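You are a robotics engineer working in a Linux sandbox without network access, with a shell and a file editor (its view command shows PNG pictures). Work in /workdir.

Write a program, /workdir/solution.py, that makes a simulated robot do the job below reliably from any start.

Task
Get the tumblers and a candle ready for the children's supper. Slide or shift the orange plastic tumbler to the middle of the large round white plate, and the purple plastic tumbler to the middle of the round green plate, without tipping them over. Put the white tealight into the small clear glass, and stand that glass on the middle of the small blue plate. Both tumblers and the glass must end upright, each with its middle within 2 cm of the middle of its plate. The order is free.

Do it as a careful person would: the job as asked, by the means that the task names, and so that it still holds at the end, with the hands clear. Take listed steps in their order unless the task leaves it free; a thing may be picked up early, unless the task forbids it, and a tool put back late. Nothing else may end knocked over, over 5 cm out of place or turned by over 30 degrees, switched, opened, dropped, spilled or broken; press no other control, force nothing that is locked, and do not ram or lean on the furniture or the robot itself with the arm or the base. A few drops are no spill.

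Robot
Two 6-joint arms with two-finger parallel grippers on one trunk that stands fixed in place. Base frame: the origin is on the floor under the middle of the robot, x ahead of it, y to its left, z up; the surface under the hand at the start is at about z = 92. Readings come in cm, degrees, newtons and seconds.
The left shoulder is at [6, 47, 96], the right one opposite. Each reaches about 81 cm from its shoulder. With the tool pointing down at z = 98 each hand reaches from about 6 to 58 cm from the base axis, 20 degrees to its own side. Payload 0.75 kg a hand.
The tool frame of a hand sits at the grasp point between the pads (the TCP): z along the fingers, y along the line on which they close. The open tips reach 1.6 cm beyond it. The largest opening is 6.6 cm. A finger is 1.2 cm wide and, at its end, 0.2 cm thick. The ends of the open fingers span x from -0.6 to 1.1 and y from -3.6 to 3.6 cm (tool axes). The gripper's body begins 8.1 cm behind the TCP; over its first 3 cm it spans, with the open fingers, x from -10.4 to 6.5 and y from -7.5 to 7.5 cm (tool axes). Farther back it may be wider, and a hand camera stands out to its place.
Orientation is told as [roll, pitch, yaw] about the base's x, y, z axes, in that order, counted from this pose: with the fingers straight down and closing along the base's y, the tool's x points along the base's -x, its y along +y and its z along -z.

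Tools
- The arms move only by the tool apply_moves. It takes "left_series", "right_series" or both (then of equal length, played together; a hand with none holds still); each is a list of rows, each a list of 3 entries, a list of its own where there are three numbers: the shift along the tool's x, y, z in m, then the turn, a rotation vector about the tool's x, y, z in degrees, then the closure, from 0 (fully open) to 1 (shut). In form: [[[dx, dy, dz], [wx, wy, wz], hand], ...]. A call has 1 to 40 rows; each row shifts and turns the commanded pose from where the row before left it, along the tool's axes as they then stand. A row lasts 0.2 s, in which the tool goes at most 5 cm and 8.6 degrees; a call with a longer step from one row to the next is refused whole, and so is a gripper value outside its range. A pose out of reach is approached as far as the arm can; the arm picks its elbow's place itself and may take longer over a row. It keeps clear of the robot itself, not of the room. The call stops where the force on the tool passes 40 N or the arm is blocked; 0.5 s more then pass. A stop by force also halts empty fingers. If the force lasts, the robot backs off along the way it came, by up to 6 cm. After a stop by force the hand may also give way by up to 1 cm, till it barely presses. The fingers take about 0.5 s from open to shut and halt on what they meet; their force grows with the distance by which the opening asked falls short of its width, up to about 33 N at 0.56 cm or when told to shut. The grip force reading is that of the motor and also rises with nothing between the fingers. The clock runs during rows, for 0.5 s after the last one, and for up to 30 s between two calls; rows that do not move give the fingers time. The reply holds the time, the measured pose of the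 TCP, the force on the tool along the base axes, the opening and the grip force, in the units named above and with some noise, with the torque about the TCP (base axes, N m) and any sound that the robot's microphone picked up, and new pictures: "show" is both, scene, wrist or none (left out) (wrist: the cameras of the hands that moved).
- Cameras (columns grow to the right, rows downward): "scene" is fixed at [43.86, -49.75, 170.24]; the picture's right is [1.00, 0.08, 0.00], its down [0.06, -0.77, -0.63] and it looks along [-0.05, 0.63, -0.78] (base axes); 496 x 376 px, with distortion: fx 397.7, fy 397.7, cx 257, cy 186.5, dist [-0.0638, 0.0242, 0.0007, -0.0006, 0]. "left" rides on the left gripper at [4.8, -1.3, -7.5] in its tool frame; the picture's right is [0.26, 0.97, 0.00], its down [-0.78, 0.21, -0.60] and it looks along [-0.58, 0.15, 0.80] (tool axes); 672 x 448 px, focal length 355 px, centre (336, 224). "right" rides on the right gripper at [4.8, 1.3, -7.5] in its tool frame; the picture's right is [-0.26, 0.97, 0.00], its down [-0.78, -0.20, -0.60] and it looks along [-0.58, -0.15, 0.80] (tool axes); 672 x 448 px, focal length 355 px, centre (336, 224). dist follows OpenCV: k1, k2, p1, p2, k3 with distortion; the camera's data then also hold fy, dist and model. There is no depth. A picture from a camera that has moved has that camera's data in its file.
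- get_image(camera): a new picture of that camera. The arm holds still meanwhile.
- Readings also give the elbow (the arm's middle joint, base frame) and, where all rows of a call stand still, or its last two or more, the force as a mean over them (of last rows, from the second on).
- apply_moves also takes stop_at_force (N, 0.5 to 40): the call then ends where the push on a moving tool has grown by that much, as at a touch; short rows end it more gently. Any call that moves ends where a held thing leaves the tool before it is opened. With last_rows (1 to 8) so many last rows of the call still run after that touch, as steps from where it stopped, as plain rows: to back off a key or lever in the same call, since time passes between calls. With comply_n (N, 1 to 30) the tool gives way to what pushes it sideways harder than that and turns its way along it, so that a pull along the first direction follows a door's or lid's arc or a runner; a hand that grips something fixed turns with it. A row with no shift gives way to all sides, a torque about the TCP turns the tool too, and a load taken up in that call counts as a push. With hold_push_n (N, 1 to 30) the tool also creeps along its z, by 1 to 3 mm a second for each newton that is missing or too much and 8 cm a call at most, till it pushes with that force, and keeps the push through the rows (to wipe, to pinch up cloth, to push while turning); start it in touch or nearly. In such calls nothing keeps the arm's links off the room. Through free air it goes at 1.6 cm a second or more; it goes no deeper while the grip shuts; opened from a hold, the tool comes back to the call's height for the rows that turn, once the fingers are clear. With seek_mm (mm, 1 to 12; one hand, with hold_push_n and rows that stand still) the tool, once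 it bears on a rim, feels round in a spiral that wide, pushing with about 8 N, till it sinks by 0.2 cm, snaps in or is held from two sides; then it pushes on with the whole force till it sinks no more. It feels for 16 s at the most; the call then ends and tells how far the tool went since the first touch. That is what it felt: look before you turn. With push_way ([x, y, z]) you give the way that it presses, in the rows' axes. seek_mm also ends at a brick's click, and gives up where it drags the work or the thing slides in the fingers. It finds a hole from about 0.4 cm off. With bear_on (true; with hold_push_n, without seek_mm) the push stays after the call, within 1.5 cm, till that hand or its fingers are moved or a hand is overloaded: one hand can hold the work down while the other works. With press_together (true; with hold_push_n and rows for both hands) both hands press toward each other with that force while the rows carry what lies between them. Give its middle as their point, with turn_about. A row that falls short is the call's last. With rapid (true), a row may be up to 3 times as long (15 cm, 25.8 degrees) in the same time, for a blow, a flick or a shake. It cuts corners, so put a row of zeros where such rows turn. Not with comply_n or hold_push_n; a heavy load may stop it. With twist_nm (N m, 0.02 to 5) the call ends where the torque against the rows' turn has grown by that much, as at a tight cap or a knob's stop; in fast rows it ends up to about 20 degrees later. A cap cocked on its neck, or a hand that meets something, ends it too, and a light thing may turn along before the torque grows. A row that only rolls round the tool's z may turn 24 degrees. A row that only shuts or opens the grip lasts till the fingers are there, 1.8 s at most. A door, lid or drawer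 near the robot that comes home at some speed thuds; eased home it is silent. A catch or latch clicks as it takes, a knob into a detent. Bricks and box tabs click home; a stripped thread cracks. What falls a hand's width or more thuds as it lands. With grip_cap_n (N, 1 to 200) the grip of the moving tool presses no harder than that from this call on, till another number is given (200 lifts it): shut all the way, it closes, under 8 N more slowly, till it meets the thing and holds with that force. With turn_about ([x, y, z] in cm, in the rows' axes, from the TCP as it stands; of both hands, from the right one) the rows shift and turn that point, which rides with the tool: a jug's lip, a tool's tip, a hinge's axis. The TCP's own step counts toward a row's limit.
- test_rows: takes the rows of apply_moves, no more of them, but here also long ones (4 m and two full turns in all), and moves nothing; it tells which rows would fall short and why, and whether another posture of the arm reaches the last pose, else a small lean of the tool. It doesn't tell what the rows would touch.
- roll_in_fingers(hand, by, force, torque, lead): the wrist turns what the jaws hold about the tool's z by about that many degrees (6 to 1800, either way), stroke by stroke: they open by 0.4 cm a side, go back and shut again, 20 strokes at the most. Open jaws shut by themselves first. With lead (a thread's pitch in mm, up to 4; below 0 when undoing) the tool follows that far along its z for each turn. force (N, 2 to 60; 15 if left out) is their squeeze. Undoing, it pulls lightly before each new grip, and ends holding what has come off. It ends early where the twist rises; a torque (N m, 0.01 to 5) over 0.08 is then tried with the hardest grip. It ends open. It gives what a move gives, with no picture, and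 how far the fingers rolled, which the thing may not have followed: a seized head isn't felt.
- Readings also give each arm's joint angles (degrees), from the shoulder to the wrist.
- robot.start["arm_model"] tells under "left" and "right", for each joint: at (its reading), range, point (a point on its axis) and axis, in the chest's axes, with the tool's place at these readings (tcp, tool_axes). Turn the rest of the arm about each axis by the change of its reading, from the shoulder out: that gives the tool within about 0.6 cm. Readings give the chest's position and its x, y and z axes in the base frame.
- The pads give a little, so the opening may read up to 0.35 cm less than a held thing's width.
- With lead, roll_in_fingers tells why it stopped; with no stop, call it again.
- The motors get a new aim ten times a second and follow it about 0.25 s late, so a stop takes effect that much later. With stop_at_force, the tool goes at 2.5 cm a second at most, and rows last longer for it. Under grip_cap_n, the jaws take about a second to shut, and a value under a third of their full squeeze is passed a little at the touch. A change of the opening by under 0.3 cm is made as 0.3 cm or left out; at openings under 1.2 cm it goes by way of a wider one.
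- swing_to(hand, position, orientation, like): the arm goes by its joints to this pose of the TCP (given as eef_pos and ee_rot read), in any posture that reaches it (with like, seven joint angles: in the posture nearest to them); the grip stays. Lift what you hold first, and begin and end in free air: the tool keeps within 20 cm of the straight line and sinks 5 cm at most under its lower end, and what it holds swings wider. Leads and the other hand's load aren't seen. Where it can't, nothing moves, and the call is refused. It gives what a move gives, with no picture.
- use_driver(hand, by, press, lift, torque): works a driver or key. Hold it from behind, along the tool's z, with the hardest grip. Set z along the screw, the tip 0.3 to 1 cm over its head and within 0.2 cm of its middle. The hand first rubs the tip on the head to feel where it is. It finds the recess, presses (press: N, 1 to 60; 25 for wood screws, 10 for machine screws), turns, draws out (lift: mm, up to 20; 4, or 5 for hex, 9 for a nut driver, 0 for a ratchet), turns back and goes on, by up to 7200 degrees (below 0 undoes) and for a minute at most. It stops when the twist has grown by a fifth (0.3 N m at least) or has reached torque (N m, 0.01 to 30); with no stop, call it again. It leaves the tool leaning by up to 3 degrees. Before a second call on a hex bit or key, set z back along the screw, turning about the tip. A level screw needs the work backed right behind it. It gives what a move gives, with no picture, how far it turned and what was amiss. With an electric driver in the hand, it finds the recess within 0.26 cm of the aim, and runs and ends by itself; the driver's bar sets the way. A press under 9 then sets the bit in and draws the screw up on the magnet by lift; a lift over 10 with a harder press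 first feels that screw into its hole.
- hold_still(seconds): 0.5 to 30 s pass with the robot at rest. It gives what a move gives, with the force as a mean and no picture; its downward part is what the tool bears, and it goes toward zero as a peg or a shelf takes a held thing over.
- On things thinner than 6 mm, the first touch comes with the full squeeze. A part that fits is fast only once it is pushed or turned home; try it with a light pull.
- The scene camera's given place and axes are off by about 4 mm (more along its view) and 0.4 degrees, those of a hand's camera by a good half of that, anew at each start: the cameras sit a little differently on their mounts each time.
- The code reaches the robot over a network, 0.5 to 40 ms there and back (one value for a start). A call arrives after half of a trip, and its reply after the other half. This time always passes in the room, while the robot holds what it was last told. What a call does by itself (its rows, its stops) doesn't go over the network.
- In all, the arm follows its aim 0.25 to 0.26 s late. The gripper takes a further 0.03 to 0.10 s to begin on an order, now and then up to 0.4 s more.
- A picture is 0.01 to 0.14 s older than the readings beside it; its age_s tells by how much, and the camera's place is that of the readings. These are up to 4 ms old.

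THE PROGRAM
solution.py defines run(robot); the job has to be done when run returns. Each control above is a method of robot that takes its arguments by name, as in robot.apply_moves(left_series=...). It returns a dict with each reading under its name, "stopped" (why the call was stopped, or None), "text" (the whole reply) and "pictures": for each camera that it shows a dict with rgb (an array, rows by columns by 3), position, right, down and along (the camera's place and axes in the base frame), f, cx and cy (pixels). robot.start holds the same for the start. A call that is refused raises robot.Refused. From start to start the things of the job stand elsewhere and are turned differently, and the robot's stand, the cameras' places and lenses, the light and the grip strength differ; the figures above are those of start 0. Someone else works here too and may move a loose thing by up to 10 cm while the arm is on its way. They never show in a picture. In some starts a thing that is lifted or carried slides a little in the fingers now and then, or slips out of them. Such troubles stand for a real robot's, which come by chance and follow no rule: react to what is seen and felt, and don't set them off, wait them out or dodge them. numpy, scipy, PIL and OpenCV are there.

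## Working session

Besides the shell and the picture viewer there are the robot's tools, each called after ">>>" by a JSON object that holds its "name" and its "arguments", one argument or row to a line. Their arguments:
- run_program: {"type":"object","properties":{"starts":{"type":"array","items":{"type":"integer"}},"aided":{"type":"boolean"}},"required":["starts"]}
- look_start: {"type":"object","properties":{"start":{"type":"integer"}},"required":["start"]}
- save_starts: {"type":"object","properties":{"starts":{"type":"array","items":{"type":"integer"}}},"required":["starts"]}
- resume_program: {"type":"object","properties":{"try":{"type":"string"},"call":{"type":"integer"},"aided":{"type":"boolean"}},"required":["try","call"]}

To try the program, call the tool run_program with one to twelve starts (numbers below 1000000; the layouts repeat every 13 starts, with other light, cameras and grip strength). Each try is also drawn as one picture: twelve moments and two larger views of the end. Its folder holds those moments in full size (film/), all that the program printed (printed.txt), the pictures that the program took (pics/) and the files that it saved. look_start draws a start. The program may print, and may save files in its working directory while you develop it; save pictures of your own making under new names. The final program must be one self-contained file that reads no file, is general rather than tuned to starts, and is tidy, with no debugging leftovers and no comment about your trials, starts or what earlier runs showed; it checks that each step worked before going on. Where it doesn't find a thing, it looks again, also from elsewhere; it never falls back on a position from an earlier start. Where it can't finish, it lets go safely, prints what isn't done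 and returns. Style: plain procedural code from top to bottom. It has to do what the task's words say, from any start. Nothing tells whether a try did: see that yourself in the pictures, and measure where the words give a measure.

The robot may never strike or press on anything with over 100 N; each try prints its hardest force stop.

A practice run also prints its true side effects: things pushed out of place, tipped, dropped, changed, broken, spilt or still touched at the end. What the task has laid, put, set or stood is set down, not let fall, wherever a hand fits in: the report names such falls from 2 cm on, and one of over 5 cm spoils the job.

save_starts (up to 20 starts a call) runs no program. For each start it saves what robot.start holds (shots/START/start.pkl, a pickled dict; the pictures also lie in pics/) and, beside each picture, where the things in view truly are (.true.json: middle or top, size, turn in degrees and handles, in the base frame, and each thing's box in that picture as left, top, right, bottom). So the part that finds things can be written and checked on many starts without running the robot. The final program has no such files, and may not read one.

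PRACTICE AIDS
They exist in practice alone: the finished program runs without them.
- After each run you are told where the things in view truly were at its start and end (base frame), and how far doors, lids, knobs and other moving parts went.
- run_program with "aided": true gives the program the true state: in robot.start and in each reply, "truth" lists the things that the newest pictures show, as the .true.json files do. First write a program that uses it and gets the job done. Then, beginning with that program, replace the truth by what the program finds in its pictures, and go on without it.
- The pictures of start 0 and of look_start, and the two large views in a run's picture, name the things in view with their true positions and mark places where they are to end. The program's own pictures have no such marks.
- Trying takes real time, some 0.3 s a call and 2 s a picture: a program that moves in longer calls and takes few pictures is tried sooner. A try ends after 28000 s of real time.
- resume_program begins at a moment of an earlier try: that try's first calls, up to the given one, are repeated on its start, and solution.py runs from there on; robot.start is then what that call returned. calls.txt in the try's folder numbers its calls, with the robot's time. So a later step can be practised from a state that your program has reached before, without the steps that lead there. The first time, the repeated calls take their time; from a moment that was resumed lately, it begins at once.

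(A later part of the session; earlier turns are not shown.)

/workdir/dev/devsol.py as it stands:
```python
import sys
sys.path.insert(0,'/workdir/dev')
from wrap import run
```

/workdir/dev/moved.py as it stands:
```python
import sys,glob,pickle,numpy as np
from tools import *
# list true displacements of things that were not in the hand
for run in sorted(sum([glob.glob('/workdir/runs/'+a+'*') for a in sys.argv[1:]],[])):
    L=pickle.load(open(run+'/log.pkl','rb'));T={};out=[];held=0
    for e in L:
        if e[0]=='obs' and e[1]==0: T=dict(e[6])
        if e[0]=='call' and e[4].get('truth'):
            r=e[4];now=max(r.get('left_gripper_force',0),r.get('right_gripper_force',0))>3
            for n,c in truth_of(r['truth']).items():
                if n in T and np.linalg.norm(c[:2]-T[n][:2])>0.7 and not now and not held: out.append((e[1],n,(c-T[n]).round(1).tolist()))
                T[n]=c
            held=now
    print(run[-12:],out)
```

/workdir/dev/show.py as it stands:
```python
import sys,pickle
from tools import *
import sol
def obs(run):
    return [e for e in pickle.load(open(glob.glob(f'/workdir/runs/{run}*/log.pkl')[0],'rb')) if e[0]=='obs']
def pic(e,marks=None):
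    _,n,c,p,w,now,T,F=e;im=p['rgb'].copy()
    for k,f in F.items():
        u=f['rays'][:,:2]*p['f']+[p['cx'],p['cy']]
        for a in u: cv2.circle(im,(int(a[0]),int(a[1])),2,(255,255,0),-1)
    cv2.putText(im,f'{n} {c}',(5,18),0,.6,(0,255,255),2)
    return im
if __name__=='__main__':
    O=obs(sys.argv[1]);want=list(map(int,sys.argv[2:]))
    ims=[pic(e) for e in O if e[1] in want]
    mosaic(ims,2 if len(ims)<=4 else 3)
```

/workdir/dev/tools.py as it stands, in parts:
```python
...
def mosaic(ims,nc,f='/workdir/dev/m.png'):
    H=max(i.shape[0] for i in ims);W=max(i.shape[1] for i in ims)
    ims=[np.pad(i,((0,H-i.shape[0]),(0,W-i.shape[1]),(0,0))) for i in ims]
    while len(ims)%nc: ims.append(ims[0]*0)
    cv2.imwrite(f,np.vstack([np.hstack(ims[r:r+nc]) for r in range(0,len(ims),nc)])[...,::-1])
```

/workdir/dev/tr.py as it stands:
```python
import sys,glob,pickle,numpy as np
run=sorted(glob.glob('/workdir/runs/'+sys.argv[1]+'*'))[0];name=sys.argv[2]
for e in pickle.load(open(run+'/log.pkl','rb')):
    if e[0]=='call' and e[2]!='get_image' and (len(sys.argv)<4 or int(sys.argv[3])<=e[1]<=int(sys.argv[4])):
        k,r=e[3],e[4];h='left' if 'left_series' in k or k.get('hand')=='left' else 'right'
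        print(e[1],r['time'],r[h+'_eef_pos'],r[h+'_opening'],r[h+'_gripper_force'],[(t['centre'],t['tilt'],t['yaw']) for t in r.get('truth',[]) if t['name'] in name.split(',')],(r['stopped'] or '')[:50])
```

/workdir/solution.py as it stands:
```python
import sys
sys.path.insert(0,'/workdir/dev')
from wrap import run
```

```bash
cd /workdir/dev; python moved.py 016; for s in 5 12 14; do echo == $s; grep -E 'SLID|PLAN glass|go_along|carry|lower|lose|take' ../runs/016_start$s/dbg.txt | awk '/PLAN glass/{f=1} f' | cut -c1-200; n=$(grep SLID ../runs/016_start$s/dbg.txt | sed 's/^\[\([0-9]*\)\].*/\1/'); python tr.py 016_start$s 'juice glass' $((n-2)) $((n+8)) | cut -c1-120; done
```

```text
/016_start12 [(3, 'orange', [0.4, 6.3, 0.0])]
/016_start13 [(14, 'orange', [0.5, 6.3, 0.0])]
/016_start14 []
/016_start15 []
/016_start16 []
s/016_start5 []
== 5
[80] PLAN glass [66.92 14.25 92.49] ('left', array([0.64, 0.  , 2.63]), array([ 45.79,  12.49,  94.69, -30.  ,  40.  ]), array([-44.,  21.,  95.,  17.,  27., 147.]))
[93]   take {'hand': 'left', 'name': 'glass', 'lean': np.float64(40.3823844277719), 'offset': array([ 0.76, -0.  ,  2.91]), 'opening': 5.38, 'filled': np.True_}
[97] SLID {'hand': 'left', 'name': 'glass', 'lean': np.float64(40.3823844277719), 'offset': array([ 0.76, -0.  ,  4.4 ]), 'opening': 5.54, 'filled': np.True_}
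[97]   go_along False [ 45.84  12.42  98.4  -30.26  40.38] [ 67.5   13.99  98.4  -20.    40.38] 12
[102]   go_along True [ 57.54  13.12  99.89 -24.63  40.38] [ 67.5   13.99  99.89 -20.    40.38] 6
[103] carry [] [ 68.59  13.72  96.96 -20.    40.38] t 161.4
[105] lower [] None t 165.1
[109] PLAN glass [66.86 14.25 92.41] ('left', array([0.79, 0.  , 4.68]), array([ 69.29,  13.68,  97.26, -20.  ,  52.  ]), array([-29.,  52.,  47.,  12.,  31., 158.]))
[119]   take {'hand': 'left', 'name': 'glass', 'lean': np.float64(51.773583643296455), 'offset': array([0.81, 0.04, 4.66]), 'opening': 5.63, 'filled': np.True_}
[122]   go_along True [ 69.36  13.73  97.98 -20.09  51.77] [ 67.67  13.97  97.98 -20.    51.77] 2
[123] carry [] [ 67.73  14.01  96.99 -20.    51.77] t 190.6
[127] lower [] None t 195.8
95 150.6 [44.09, 14.18, 99.15] 5.38 15.0 [([44.5, 13.1, 99.4], 0, -102.0)] 
96 152.5 [49.64, 14.62, 100.0] 5.38 15.0 [([50.1, 13.5, 100.2], 1, -99.0)] 
97 154.5 [55.6, 14.77, 99.4] 5.54 13.5 [([55.7, 13.9, 98.0], 12, -93.0)] 
98 155.6 [55.8, 14.82, 100.47] 5.54 13.7 [([56.0, 14.0, 99.0], 12, -93.0)] 
99 156.5 [55.5, 14.83, 99.91] 5.54 14.5 [([55.6, 14.0, 98.5], 12, -93.0)] 
100 157.5 [55.54, 14.6, 100.44] 5.54 14.5 [([55.7, 13.8, 99.0], 12, -93.0)] 
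101 159.4 [61.31, 15.03, 101.95] 5.54 13.6 [([61.5, 14.2, 100.5], 13, -91.0)] 
102 160.7 [65.5, 15.51, 100.72] 5.54 13.9 [([65.7, 14.8, 99.3], 12, -88.0)] 
103 161.4 [65.54, 15.5, 100.74] 5.54 14.0 [([65.7, 14.8, 99.3], 12, -88.0)] 
104 163.4 [66.51, 15.12, 98.65] 5.54 14.3 [([66.7, 14.4, 97.2], 12, -88.0)] 
105 165.1 [66.85, 15.21, 98.25] 5.51 12.8 [([66.9, 14.4, 96.8], 11, -89.0)] 
== 12
[70] PLAN glass [ 66.74 -17.57  92.46] ('right', array([0.64, 0.  , 2.63]), array([ 33.03, -16.79,  94.7 ,  10.  ,  40.  ]), array([ 65.,  10., 111., -48.,  45., -95.]))
[81]   take {'hand': 'right', 'name': 'glass', 'lean': np.float64(40.06053380031201), 'offset': array([0.64, 0.03, 2.62]), 'opening': 5.35, 'filled': np.True_}
[85] SLID {'hand': 'right', 'name': 'glass', 'lean': np.float64(40.06053380031201), 'offset': array([0.64, 0.03, 6.06]), 'opening': 5.72, 'filled': np.True_}
[85]   go_along False [ 33.03 -16.74  98.08  10.09  40.06] [ 67.36 -17.43  98.08  10.    40.06] 19
[85] carry [] [ 44.58 -16.83  98.06  10.38  40.06] t 154.0
[88] lower [] None t 157.6
[91] PLAN glass [ 66.75 -17.63  92.46] ('right', array([0.64, 0.  , 2.63]), array([ 44.61, -16.58,  94.65,  10.  ,  40.  ]), array([  49.,   21.,   96.,  -41.,   38., -114.]))
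[101]   take {'hand': 'right', 'name': 'glass', 'lean': np.float64(40.06874334301833), 'offset': array([0.69, 0.02, 2.62]), 'opening': 5.27, 'filled': np.True_}
[107]   go_along True [ 44.63 -16.53  98.07   9.95  40.07] [ 67.46 -17.49  98.07  10.    40.07] 13
[108] carry [] [ 67.4  -17.5   94.99  10.    40.07] t 191.6
[110] lower [] None t 195.5
83 149.9 [31.74, -16.68, 99.1] 5.35 14.1 [([32.3, -16.3, 99.6], 0, -177.0)] 
84 151.8 [37.33, -17.02, 99.08] 5.35 13.9 [([37.9, -16.6, 99.6], 0, -177.0)] 
85 154.0 [43.24, -16.87, 99.05] 5.72 14.2 [([43.7, -16.4, 96.1], 2, -171.0)] 
86 155.2 [43.15, -16.91, 99.34] 5.72 14.5 [([43.6, -16.5, 96.4], 1, -171.0)] 
87 156.1 [43.27, -16.83, 99.67] 5.72 14.8 [([43.7, -16.4, 96.7], 1, -171.0)] 
88 157.6 [43.29, -16.88, 99.08] 5.72 14.5 [([43.7, -16.4, 96.1], 2, -171.0)] 
89 159.6 [43.28, -16.88, 99.07] 6.59 0.1 [([43.8, -16.2, 96.0], 0, -171.0)] 
90 161.5 [39.25, -17.63, 104.07] 6.59 0.2 [([43.8, -16.2, 96.0], 0, -171.0)] 
91 162.3 [39.16, -17.7, 104.14] 6.59 0.0 [([43.8, -16.2, 96.0], 0, -171.0)] 
92 168.3 [38.54, -18.07, 106.64] 6.59 0.0 [([43.8, -16.2, 96.0], 0, -171.0)] 
93 169.0 [38.48, -18.08, 106.58] 6.59 0.0 [([43.8, -16.2, 96.0], 0, -171.0)] 
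== 14
[83] PLAN glass [ 66.9  -23.4   92.49] ('right', array([0.64, 0.  , 2.63]), array([ 30.93, -21.16,  94.71,  30.  ,  40.  ]), array([  56.,   -7.,  128.,  -38.,   27., -126.]))
[94]   take {'hand': 'right', 'name': 'glass', 'lean': np.float64(40.007879944183266), 'offset': array([ 0.86, -0.09,  2.82]), 'opening': 5.32, 'filled': np.True_}
[99] SLID {'hand': 'right', 'name': 'glass', 'lean': np.float64(40.007879944183266), 'offset': array([ 0.86, -0.09,  5.7 ]), 'opening': 5.63, 'filled': np.True_}
[99]   go_along False [ 31.19 -21.13  98.31  29.59  40.01] [ 67.75 -23.36  98.31  10.    40.01] 20
[99] carry [] [ 48.62 -22.13  97.7   20.42  40.01] t 175.4
[100] lower [] None t 177.0
[104] PLAN glass [ 66.75 -23.5   92.49] ('right', array([0.64, 0.  , 2.63]), array([ 49.76, -21.64,  94.56,  20.  ,  40.  ]), array([  34.,   19.,   99.,  -22.,   24., -151.]))
[116]   take {'hand': 'right', 'name': 'glass', 'lean': np.float64(40.169428991934296), 'offset': array([0.63, 0.01, 2.66]), 'opening': 5.39, 'filled': np.True_}
[121]   go_along True [ 49.77 -21.61  98.14  19.74  40.17] [ 67.35 -23.4   98.14  10.    40.17] 10
[122] carry [] [ 67.37 -23.4   95.13  10.    40.17] t 211.6
[124] lower [] None t 215.2
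97 171.2 [35.24, -22.31, 99.66] 5.32 13.2 [([35.9, -22.4, 99.6], 1, 77.0)] 
98 173.0 [41.15, -22.8, 99.54] 5.32 13.6 [([41.8, -22.9, 99.5], 0, 73.0)] 
99 175.4 [47.01, -22.96, 99.5] 5.63 13.5 [([47.7, -22.9, 96.5], 17, 73.0)] 
100 177.0 [47.32, -22.87, 99.45] 5.63 13.6 [([47.9, -22.9, 96.4], 14, 72.0)] 
101 178.6 [47.33, -22.87, 99.43] 6.61 0.0 [([49.2, -22.3, 96.0], 0, 85.0)] 
102 180.5 [43.03, -24.4, 103.2] 6.61 0.1 [([49.2, -22.3, 96.0], 0, 85.0)] 
103 181.4 [43.36, -24.43, 104.44] 6.61 0.0 [([49.2, -22.3, 96.0], 0, 85.0)] 
104 182.1 [43.36, -24.42, 104.56] 6.61 0.0 [([49.2, -22.3, 96.0], 0, 85.0)] 
105 187.9 [43.58, -24.36, 106.65] 6.61 0.0 [([49.2, -22.3, 96.0], 0, 85.0)] 
106 188.6 [43.6, -24.35, 106.65] 6.61 0.1 [([49.2, -22.3, 96.0], 0, 85.0)] 
107 190.6 [44.0, -24.17, 104.54] 6.61 0.1 [([49.2, -22.3, 96.0], 0, 85.0)] 
```

```bash
cd /workdir/runs; for s in 13 14; do echo == $s; grep -v 'glide True' 016_start$s/dbg.txt | awk '/PLAN purple/{exit} 1' | cut -c1-210 | head -42; done; cmp ../solution.py ../dev/devsol.py && echo dev
```

```text
== 13
[0]   obs scene wh(0.89,0.89)[0.5,-0.1,0.0] bl(1.00,1.00)[0.6,-0.3,-0.0] or(1.00,1.00)[0.6,-0.3,0.5] pu(0.81,0.81)[0.6,-0.4,0.5] sp(0.83,0.83)[66.6,24.7,92.0] te(0.97,0.97)[0.6,-0.4,-0.0] 
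[0]   obs left wh(0.72,0.93)[0.1,-0.3,-0.0] bl(0.58,1.00)[0.1,-0.4,-0.0] or(0.92,0.92)[0.2,-0.3,0.5] sp(0.81,0.81)[66.2,24.7,92.0] te(1.00,1.00)[0.2,-0.4,0.0] [0.3, 0.0, 0.0, -2.7, 2.0, -3.7, 1.1, 0.4, 0.4]
[0]   obs right  [0.0, 0.0, 0.0, 0.0, 0.0, 0.0, 0.0, 0.0, 0.0]
[1] anchor ['left'] None t 3.0
[2] anchor ['right'] None t 3.8
[3] travel ['left'] True t 7.3
[4]   obs scene wh(0.58,0.64)[0.2,-0.4,-0.0] gr(0.89,0.89)[0.2,-0.5,-0.0] bl(1.00,1.00)[0.2,-0.5,-0.0] or(1.00,1.00)[0.2,-0.4,0.5] pu(0.86,0.86)[0.1,-0.5,0.5] sp(0.83,0.83)[66.2,24.6,92.0] te(0.97,0.97)[0.3,-0.
[5] travel ['left'] True t 12.3
[6]   obs left wh(0.92,1.00)[0.2,-0.3,-0.1] or(0.78,0.78)[0.2,-0.3,0.5] te(1.00,1.00)[0.3,-0.4,0.0] [0.2, -0.0, -0.0, -2.6, 1.8, -4.1, 1.2, 0.3, 0.3]
[6] look_at [] {'tealight', 'orange', 'white'} t 13.1
[7] travel ['left'] True t 15.8
[8]   obs left wh(0.36,1.00)[0.2,-0.3,-0.1] or(0.50,0.69)[0.2,-0.3,0.5] te(1.00,1.00)[0.2,-0.4,0.0] [0.2, -0.0, -0.1, -2.5, 1.9, -4.1, 1.2, 0.3, 0.2]
[8] look_at [] {'tealight', 'orange', 'white'} t 16.5
[9] travel ['left'] True t 18.7
[10]   obs left wh(0.67,1.00)[0.2,-0.3,-0.1] or(0.50,0.86)[0.2,-0.3,0.5] [0.3, -0.2, -0.0, -2.5, 1.9, -3.9, 1.1, 0.2, 0.2]
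[10] look_at [] {'orange', 'white'} t 19.4
[11] travel ['left'] True t 22.7
[12]   obs left wh(0.28,1.00)[0.2,-0.3,-0.1] gl(0.53,0.86)[0.2,-0.4,-0.0] te(0.44,1.00)[0.2,-0.3,0.1] [0.3, -0.3, 0.0, -2.5, 1.8, -3.6, 1.1, 0.1, 0.2]
[12] look_at [] {'tealight', 'glass', 'white'} t 23.4
[12] PLAN orange [44.11 26.71 92.41] ('left', array([0.77, 0.  , 2.28]), array([ 44.83,  21.96,  94.83, -20.  ,  40.  ]), array([-40.,  11., 109.,  34.,  23., 139.]))
[14] travel ['left'] True t 36.6
[15]   obs left wh(0.78,1.00)[0.3,-0.2,-0.1] gr(0.31,1.00)[0.1,-0.2,-0.0] or(0.86,1.00)[0.2,-0.3,0.6] te(0.53,1.00)[0.2,-0.2,0.1] [0.4, -0.5, 0.0, -2.3, 1.9, -3.5, 1.1, 0.2, 0.1]
[15] come_to ['left', 'orange'] False t 37.4
[15] PLAN orange [44.15 26.78 92.39] ('left', array([0.77, 0.  , 2.28]), array([45.36, 28.53, 94.83,  0.  , 40.  ]), array([-38.,   9., 112.,  46.,  33., 114.]))
[16] travel ['left'] True t 40.5
[17]   obs left wh(0.72,1.00)[0.3,-0.3,-0.1] bl(0.36,0.93)[0.2,-0.4,-0.0] or(1.00,1.00)[0.2,-0.3,0.6] [0.4, -0.5, 0.1, -2.3, 1.8, -3.5, 1.1, 0.2, 0.0]
[19]   obs left wh(0.58,1.00)[0.3,-0.2,-0.1] or(0.78,1.00)[0.2,-0.3,0.6] te(0.36,1.00)[0.2,-0.3,0.1] [0.3, -0.6, -0.0, -2.1, 2.0, -3.5, 1.1, 0.2, -0.1]
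[21]   obs left wh(0.50,1.00)[0.3,-0.3,-0.2] or(0.58,1.00)[0.2,-0.4,0.6] te(0.50,1.00)[0.2,-0.3,0.1] [0.3, -0.7, 0.0, -2.0, 2.0, -3.6, 1.1, 0.1, -0.1]
[23]   obs left wh(0.31,1.00)[0.3,-0.3,-0.2] or(0.53,1.00)[0.1,-0.4,0.6] [0.3, -0.7, 0.1, -2.1, 1.8, -3.7, 1.1, 0.1, -0.1]
[28]   obs left wh(0.33,1.00)[0.3,-0.3,-0.2] or(0.50,1.00)[0.1,-0.4,0.6] [0.3, -0.7, 0.1, -2.1, 1.8, -3.8, 1.1, 0.1, -0.1]
[32]   obs left wh(0.33,1.00)[0.3,-0.3,-0.2] or(0.56,1.00)[0.1,-0.4,0.6] [0.3, -0.6, 0.2, -2.2, 1.8, -3.8, 1.1, 0.1, -0.1]
[35] come_to ['left', 'orange'] True t 61.8
[36]   take {'hand': 'left', 'name': 'orange', 'lean': np.float64(40.25990434018086), 'offset': array([ 0.69, -0.08,  2.33]), 'opening': 5.78, 'filled': False}
[38]   go_along True [45.22 28.34 95.65 -0.08 40.26] [44.86 26.59 95.65  0.   40.26] 2
[39]   obs left  [0.3, -0.6, 0.2, -2.2, 1.8, -3.8, 1.1, 0.1, -0.1]
[40]   obs scene wh(0.75,0.75)[0.2,-0.3,-0.2] gr(0.89,0.89)[0.1,-0.4,-0.0] bl(1.00,1.00)[0.1,-0.4,-0.0] or(0.58,0.58)[0.2,-0.4,1.1] pu(0.81,0.81)[-0.0,-0.4,0.5] sp(0.83,0.83)[0.3,-0.3,0.0] gl!(0.44,0.94)[0.0,-0
[40]   load {'hand': 'left', 'name': 'orange', 'lean': np.float64(40.25990434018086), 'offset': array([ 0.69, -0.08,  2.33]), 'opening': 5.78, 'filled': False}
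[40] carry [] [44.77 26.65 94.65  0.   40.26] t 66.3
[41] lower [] None t 70.0
[44]   obs left wh(0.47,1.00)[0.2,-0.3,-0.2] or(0.53,1.00)[0.0,-0.3,0.5] te(0.67,1.00)[0.1,-0.3,0.1] [0.3, -0.7, 0.2, -2.1, 1.8, -3.9, 1.0, 0.2, -0.1]
[44] let_go [] None t 73.8
[44] finish ['orange'] None t 73.8
== 14
[0]   obs scene wh(0.89,0.89)[-0.1,1.0,0.0] or(0.94,0.94)[0.0,1.1,0.5] sp(0.81,0.81)[64.1,3.4,92.0] gl(0.92,0.92)[-0.0,0.9,0.0] te(0.89,0.89)[0.0,1.1,-0.0] 
[0]   obs left  [0.0, 0.0, 0.0, 0.0, 0.0, 0.0, 0.0, 0.0, 0.0]
[0]   obs right gr(0.78,0.90)[0.1,0.8,-0.0] bl(0.94,1.00)[0.3,1.0,0.0] pu(0.97,0.97)[0.2,0.8,0.5] gl(1.00,1.00)[0.0,0.8,0.0] te(0.50,1.00)[0.1,0.9,-0.0] [0.1, 0.1, 0.0, 0.5, 0.2, 0.4, -0.0, 0.5, 0.1]
[1] anchor ['left'] None t 2.7
[2] anchor ['right'] None t 3.4
[2] PLAN orange [41.92  5.09 92.5 ] ('right', array([0.77, 0.  , 2.28]), array([42.67,  1.15, 94.78, 40.  , 40.  ]), array([  56.,   36.,   73.,  -19.,   33., -152.]))
[3] travel ['right'] True t 12.2
[4]   obs right wh(0.61,1.00)[-0.0,1.0,-0.0] or(0.89,0.89)[0.0,1.1,0.5] te(0.47,1.00)[0.1,0.9,0.0] [-0.2, -0.1, -0.3, 0.8, 0.6, 0.5, 0.2, 0.9, -0.2]
[6]   obs right wh(0.53,1.00)[0.0,1.0,-0.1] or(0.67,0.89)[0.0,1.1,0.5] te(0.31,1.00)[0.1,0.9,0.0] [-0.2, -0.1, -0.3, 0.7, 0.5, 0.5, 0.2, 0.9, -0.1]
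[8]   obs right wh(0.50,1.00)[0.0,1.0,-0.1] or!(0.36,0.65)[0.0,1.0,0.5] [-0.2, -0.2, -0.2, 0.7, 0.7, 0.5, 0.2, 0.9, -0.1]
[8] lose ['orange'] None t 17.4
[8] come_to ['right', 'orange'] False t 17.4
[10] travel ['right'] True t 24.4
[11]   obs scene wh(0.89,0.89)[0.2,0.9,-0.1] bl(1.00,1.00)[0.3,0.7,-0.0] or(0.94,0.94)[0.2,0.8,0.6] pu(0.75,0.75)[0.3,0.6,0.5] sp(0.78,0.78)[0.6,1.0,-0.0] gl(0.97,0.97)[0.2,0.7,0.0] te(0.92,0.92)[0.3,0.7,0.0] 
[11] PLAN orange [42.23  5.05 92.43] ('right', array([0.77, 0.  , 2.28]), array([42.47,  1.21, 94.86, 70.  , 40.  ]), array([ 48.,  36.,  73.,  24.,  36., 142.]))
[13] travel ['right'] True t 37.3
[14]   obs right wh(0.58,1.00)[0.3,0.8,-0.1] or(0.81,0.81)[0.2,0.8,0.6] te(1.00,1.00)[0.3,0.7,0.0] [-0.2, -0.2, -0.4, 0.9, 0.9, 0.3, 0.5, 0.7, -0.2]
[16]   obs right wh(0.50,1.00)[0.3,0.8,-0.1] or(0.50,0.72)[0.2,0.8,0.6] te(1.00,1.00)[0.3,0.7,0.0] [-0.2, -0.2, -0.4, 0.9, 0.9, 0.4, 0.5, 0.7, -0.2]
[18]   obs right wh(0.44,1.00)[0.3,0.8,-0.1] or(0.44,0.73)[0.2,0.8,0.6] te(1.00,1.00)[0.3,0.7,0.0] [-0.2, -0.2, -0.4, 1.0, 1.0, 0.3, 0.5, 0.7, -0.2]
[20]   obs right wh(0.39,1.00)[0.3,0.9,-0.1] or(0.44,0.89)[0.2,0.9,0.7] te(0.47,1.00)[0.3,0.7,0.1] [-0.3, -0.1, -0.5, 1.1, 1.0, 0.2, 0.5, 0.7, -0.2]
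[25]   obs right wh(0.44,1.00)[0.3,0.9,-0.1] or(0.47,0.89)[0.2,0.8,0.7] te(0.42,1.00)[0.3,0.7,0.1] [-0.3, -0.0, -0.5, 1.1, 1.0, 0.2, 0.5, 0.7, -0.2]
[27] come_to ['right', 'orange'] True t 53.0
[28]   take {'hand': 'right', 'name': 'orange', 'lean': np.float64(40.231486622199164), 'offset': array([ 0.98, -0.03,  2.34]), 'opening': 5.88, 'filled': False}
[31]   go_along True [42.6   1.46 95.73 69.92 40.23] [42.62  5.97 95.73 70.   40.23] 4
[32]   obs right or(0.47,1.00)[0.2,0.8,2.2] [-0.3, -0.0, -0.5, 1.1, 1.0, 0.2, 0.4, 0.7, -0.2]
[33]   obs scene wh(0.67,0.75)[0.2,0.8,-0.1] gr(0.53,0.59)[0.2,0.6,-0.0] bl(1.00,1.00)[0.4,0.7,-0.0] or(0.78,0.78)[0.3,0.8,2.2] pu(0.78,0.78)[0.4,0.6,0.5] gl(0.61,0.61)[0.3,0.7,0.0] te(0.89,0.89)[0.3,0.7,0.1] 
[33]   load {'hand': 'right', 'name': 'orange', 'lean': np.float64(40.231486622199164), 'offset': array([ 1.  , -0.03,  2.32]), 'opening': 5.88, 'filled': False}
[33] carry [] [42.6   5.98 94.7  70.   40.23] t 59.6
[35] lower [] None t 63.5
[39]   obs right wh(0.47,1.00)[0.2,0.8,-0.1] or(0.61,1.00)[0.2,0.9,0.5] te(0.28,1.00)[0.3,0.7,0.1] [-0.3, 0.1, -0.6, 1.3, 1.0, 0.2, 0.4, 0.6, -0.2]
[39] let_go [] None t 69.0
[39] finish ['orange'] None t 69.0
dev
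```

```bash
cd /workdir/dev; python tr.py 016_start5 'juice glass,tealight' 102 109 | cut -c1-150; for r in 014_start8 014_start9 014_start10 014_start11 016_start5 016_start12 016_start13 016_start14 016_start15 016_start16; do grep -B2 "load {'hand': '[a-z]*', 'name': 'glass'" ../runs/$r/dbg.txt | grep -E 'obs' | cut -c1-150 | sed "s/^/$r /"; done; rm -f m.png; python - <<'E'
from show import *
ims=[pic(e) for r,ns in(('016_start5',(103,108,109)),('016_start14',(8,122)),('016_start13',(6,8))) for e in obs(r) if e[1] in ns]
mosaic(ims[:6],3)
E
```

```text
102 160.7 [65.5, 15.51, 100.72] 5.54 13.9 [([66.0, 14.9, 96.9], 12, 85.0), ([65.7, 14.8, 99.3], 12, -88.0)] 
103 161.4 [65.54, 15.5, 100.74] 5.54 14.0 [([66.1, 14.8, 96.9], 12, 85.0), ([65.7, 14.8, 99.3], 12, -88.0)] 
104 163.4 [66.51, 15.12, 98.65] 5.54 14.3 [([67.0, 14.5, 94.9], 12, 85.0), ([66.7, 14.4, 97.2], 12, -88.0)] 
105 165.1 [66.85, 15.21, 98.25] 5.51 12.8 [([67.2, 14.5, 94.5], 11, 84.0), ([66.9, 14.4, 96.8], 11, -89.0)] 
106 166.2 [66.71, 15.26, 97.76] 6.61 0.0 [([67.6, 14.4, 94.1], 0, 84.0), ([67.8, 14.3, 96.5], 0, -89.0)] 
107 168.2 [62.78, 16.46, 101.38] 6.61 0.1 [([67.6, 14.4, 94.1], 0, 84.0), ([67.8, 14.3, 96.5], 0, -89.0)] 
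108 169.3 [62.64, 16.56, 102.82] 6.61 0.1 [([67.6, 14.4, 94.1], 0, 84.0), ([67.8, 14.3, 96.5], 0, -89.0)] 
109 170.0 [62.65, 16.54, 102.89] 6.61 0.2 [([67.6, 14.4, 94.1], 0, 84.0), ([67.8, 14.3, 96.5], 0, -89.0)] 
014_start8 [86]   obs right bl(0.67,1.00)[0.5,-0.3,-0.1] gl(0.53,0.90)[0.4,-0.1,3.6] te(0.92,0.92)[0.5,-0.0,4.2] [0.3, 0.0, 0.2, -0.3, 0.2, -1.9, 0.7, -0.3, 0.3]
014_start9 [78]   obs right bl(0.50,0.90)[0.1,-1.1,-0.1] sp(0.33,1.00)[0.1,-0.9,0.1] te(0.61,0.61)[0.0,-1.0,4.1] [-0.2, -0.6, 0.3, 2.3, 2.4, 0.2, 1.1, -1.5, 0.2]
014_start10 [91]   obs right bl(0.56,1.00)[0.2,-0.4,-0.1] sp(0.42,0.94)[0.3,-0.3,0.1] te(0.86,0.86)[0.2,-0.3,4.0] [0.7, -0.3, 0.3, -3.5, 0.7, -3.1, 0.3, 0.1, -0.2
014_start11 [99]   obs right bl(0.64,0.96)[0.2,-0.9,-0.1] sp(0.36,1.00)[0.4,-0.7,0.0] gl(0.53,1.00)[0.2,-0.9,3.6] te(1.00,1.00)[0.2,-0.9,4.3] [0.6, -0.1, -0.0, -4
016_start5 [103]   obs left bl(0.67,0.96)[0.9,-0.3,-0.0] gl(0.72,0.96)[0.3,-0.2,3.6] te(1.00,1.00)[0.8,-0.3,4.3] [-0.7, -0.6, 0.2, 3.4, -0.3, 3.2, 0.7, -1.0, -0.
016_start5 [123]   obs left bl(0.53,1.00)[0.8,-0.3,-0.2] gl(0.78,1.00)[0.7,-0.2,0.7] te(0.81,0.81)[0.9,-0.3,1.4] [-0.7, -0.4, 0.3, 3.3, -0.5, 3.1, 0.6, -0.9, -0.
016_start12 [108]   obs right bl(0.58,1.00)[0.3,-0.4,-0.1] gl(0.53,0.95)[0.2,-0.5,3.9] te(0.58,0.58)[0.3,-0.5,4.7] [-0.0, -0.4, 0.1, -0.5, -0.5, 0.8, -0.1, -0.3, 
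016_start13 [117]   obs left bl(0.58,1.00)[0.2,-0.2,-0.1] [0.3, -0.7, 0.1, -2.5, 1.9, -4.0, 1.0, 0.3, -0.1]
016_start14 [122]   obs right bl(0.61,1.00)[0.2,0.6,-0.0] te(0.83,0.83)[0.1,0.6,4.5] [-0.3, -0.5, 0.4, 0.9, 0.1, 1.1, 0.3, 0.6, 0.0]
016_start15 [95]   obs right bl(0.61,0.88)[0.3,-0.1,-0.1] sp(0.31,0.92)[0.1,0.1,0.1] gl(0.50,0.86)[-0.1,-0.1,3.8] te(0.78,0.78)[0.2,-0.0,4.7] [0.1, 0.1, -0.5, -0.
016_start16 [100]   obs right bl(0.61,1.00)[0.4,-0.4,-0.1] sp(0.42,1.00)[0.3,-0.3,0.1] te(0.56,0.56)[0.4,-0.3,4.3] [0.2, -0.4, 0.3, 0.2, 2.3, -0.8, 1.2, -0.6, 0.1
```

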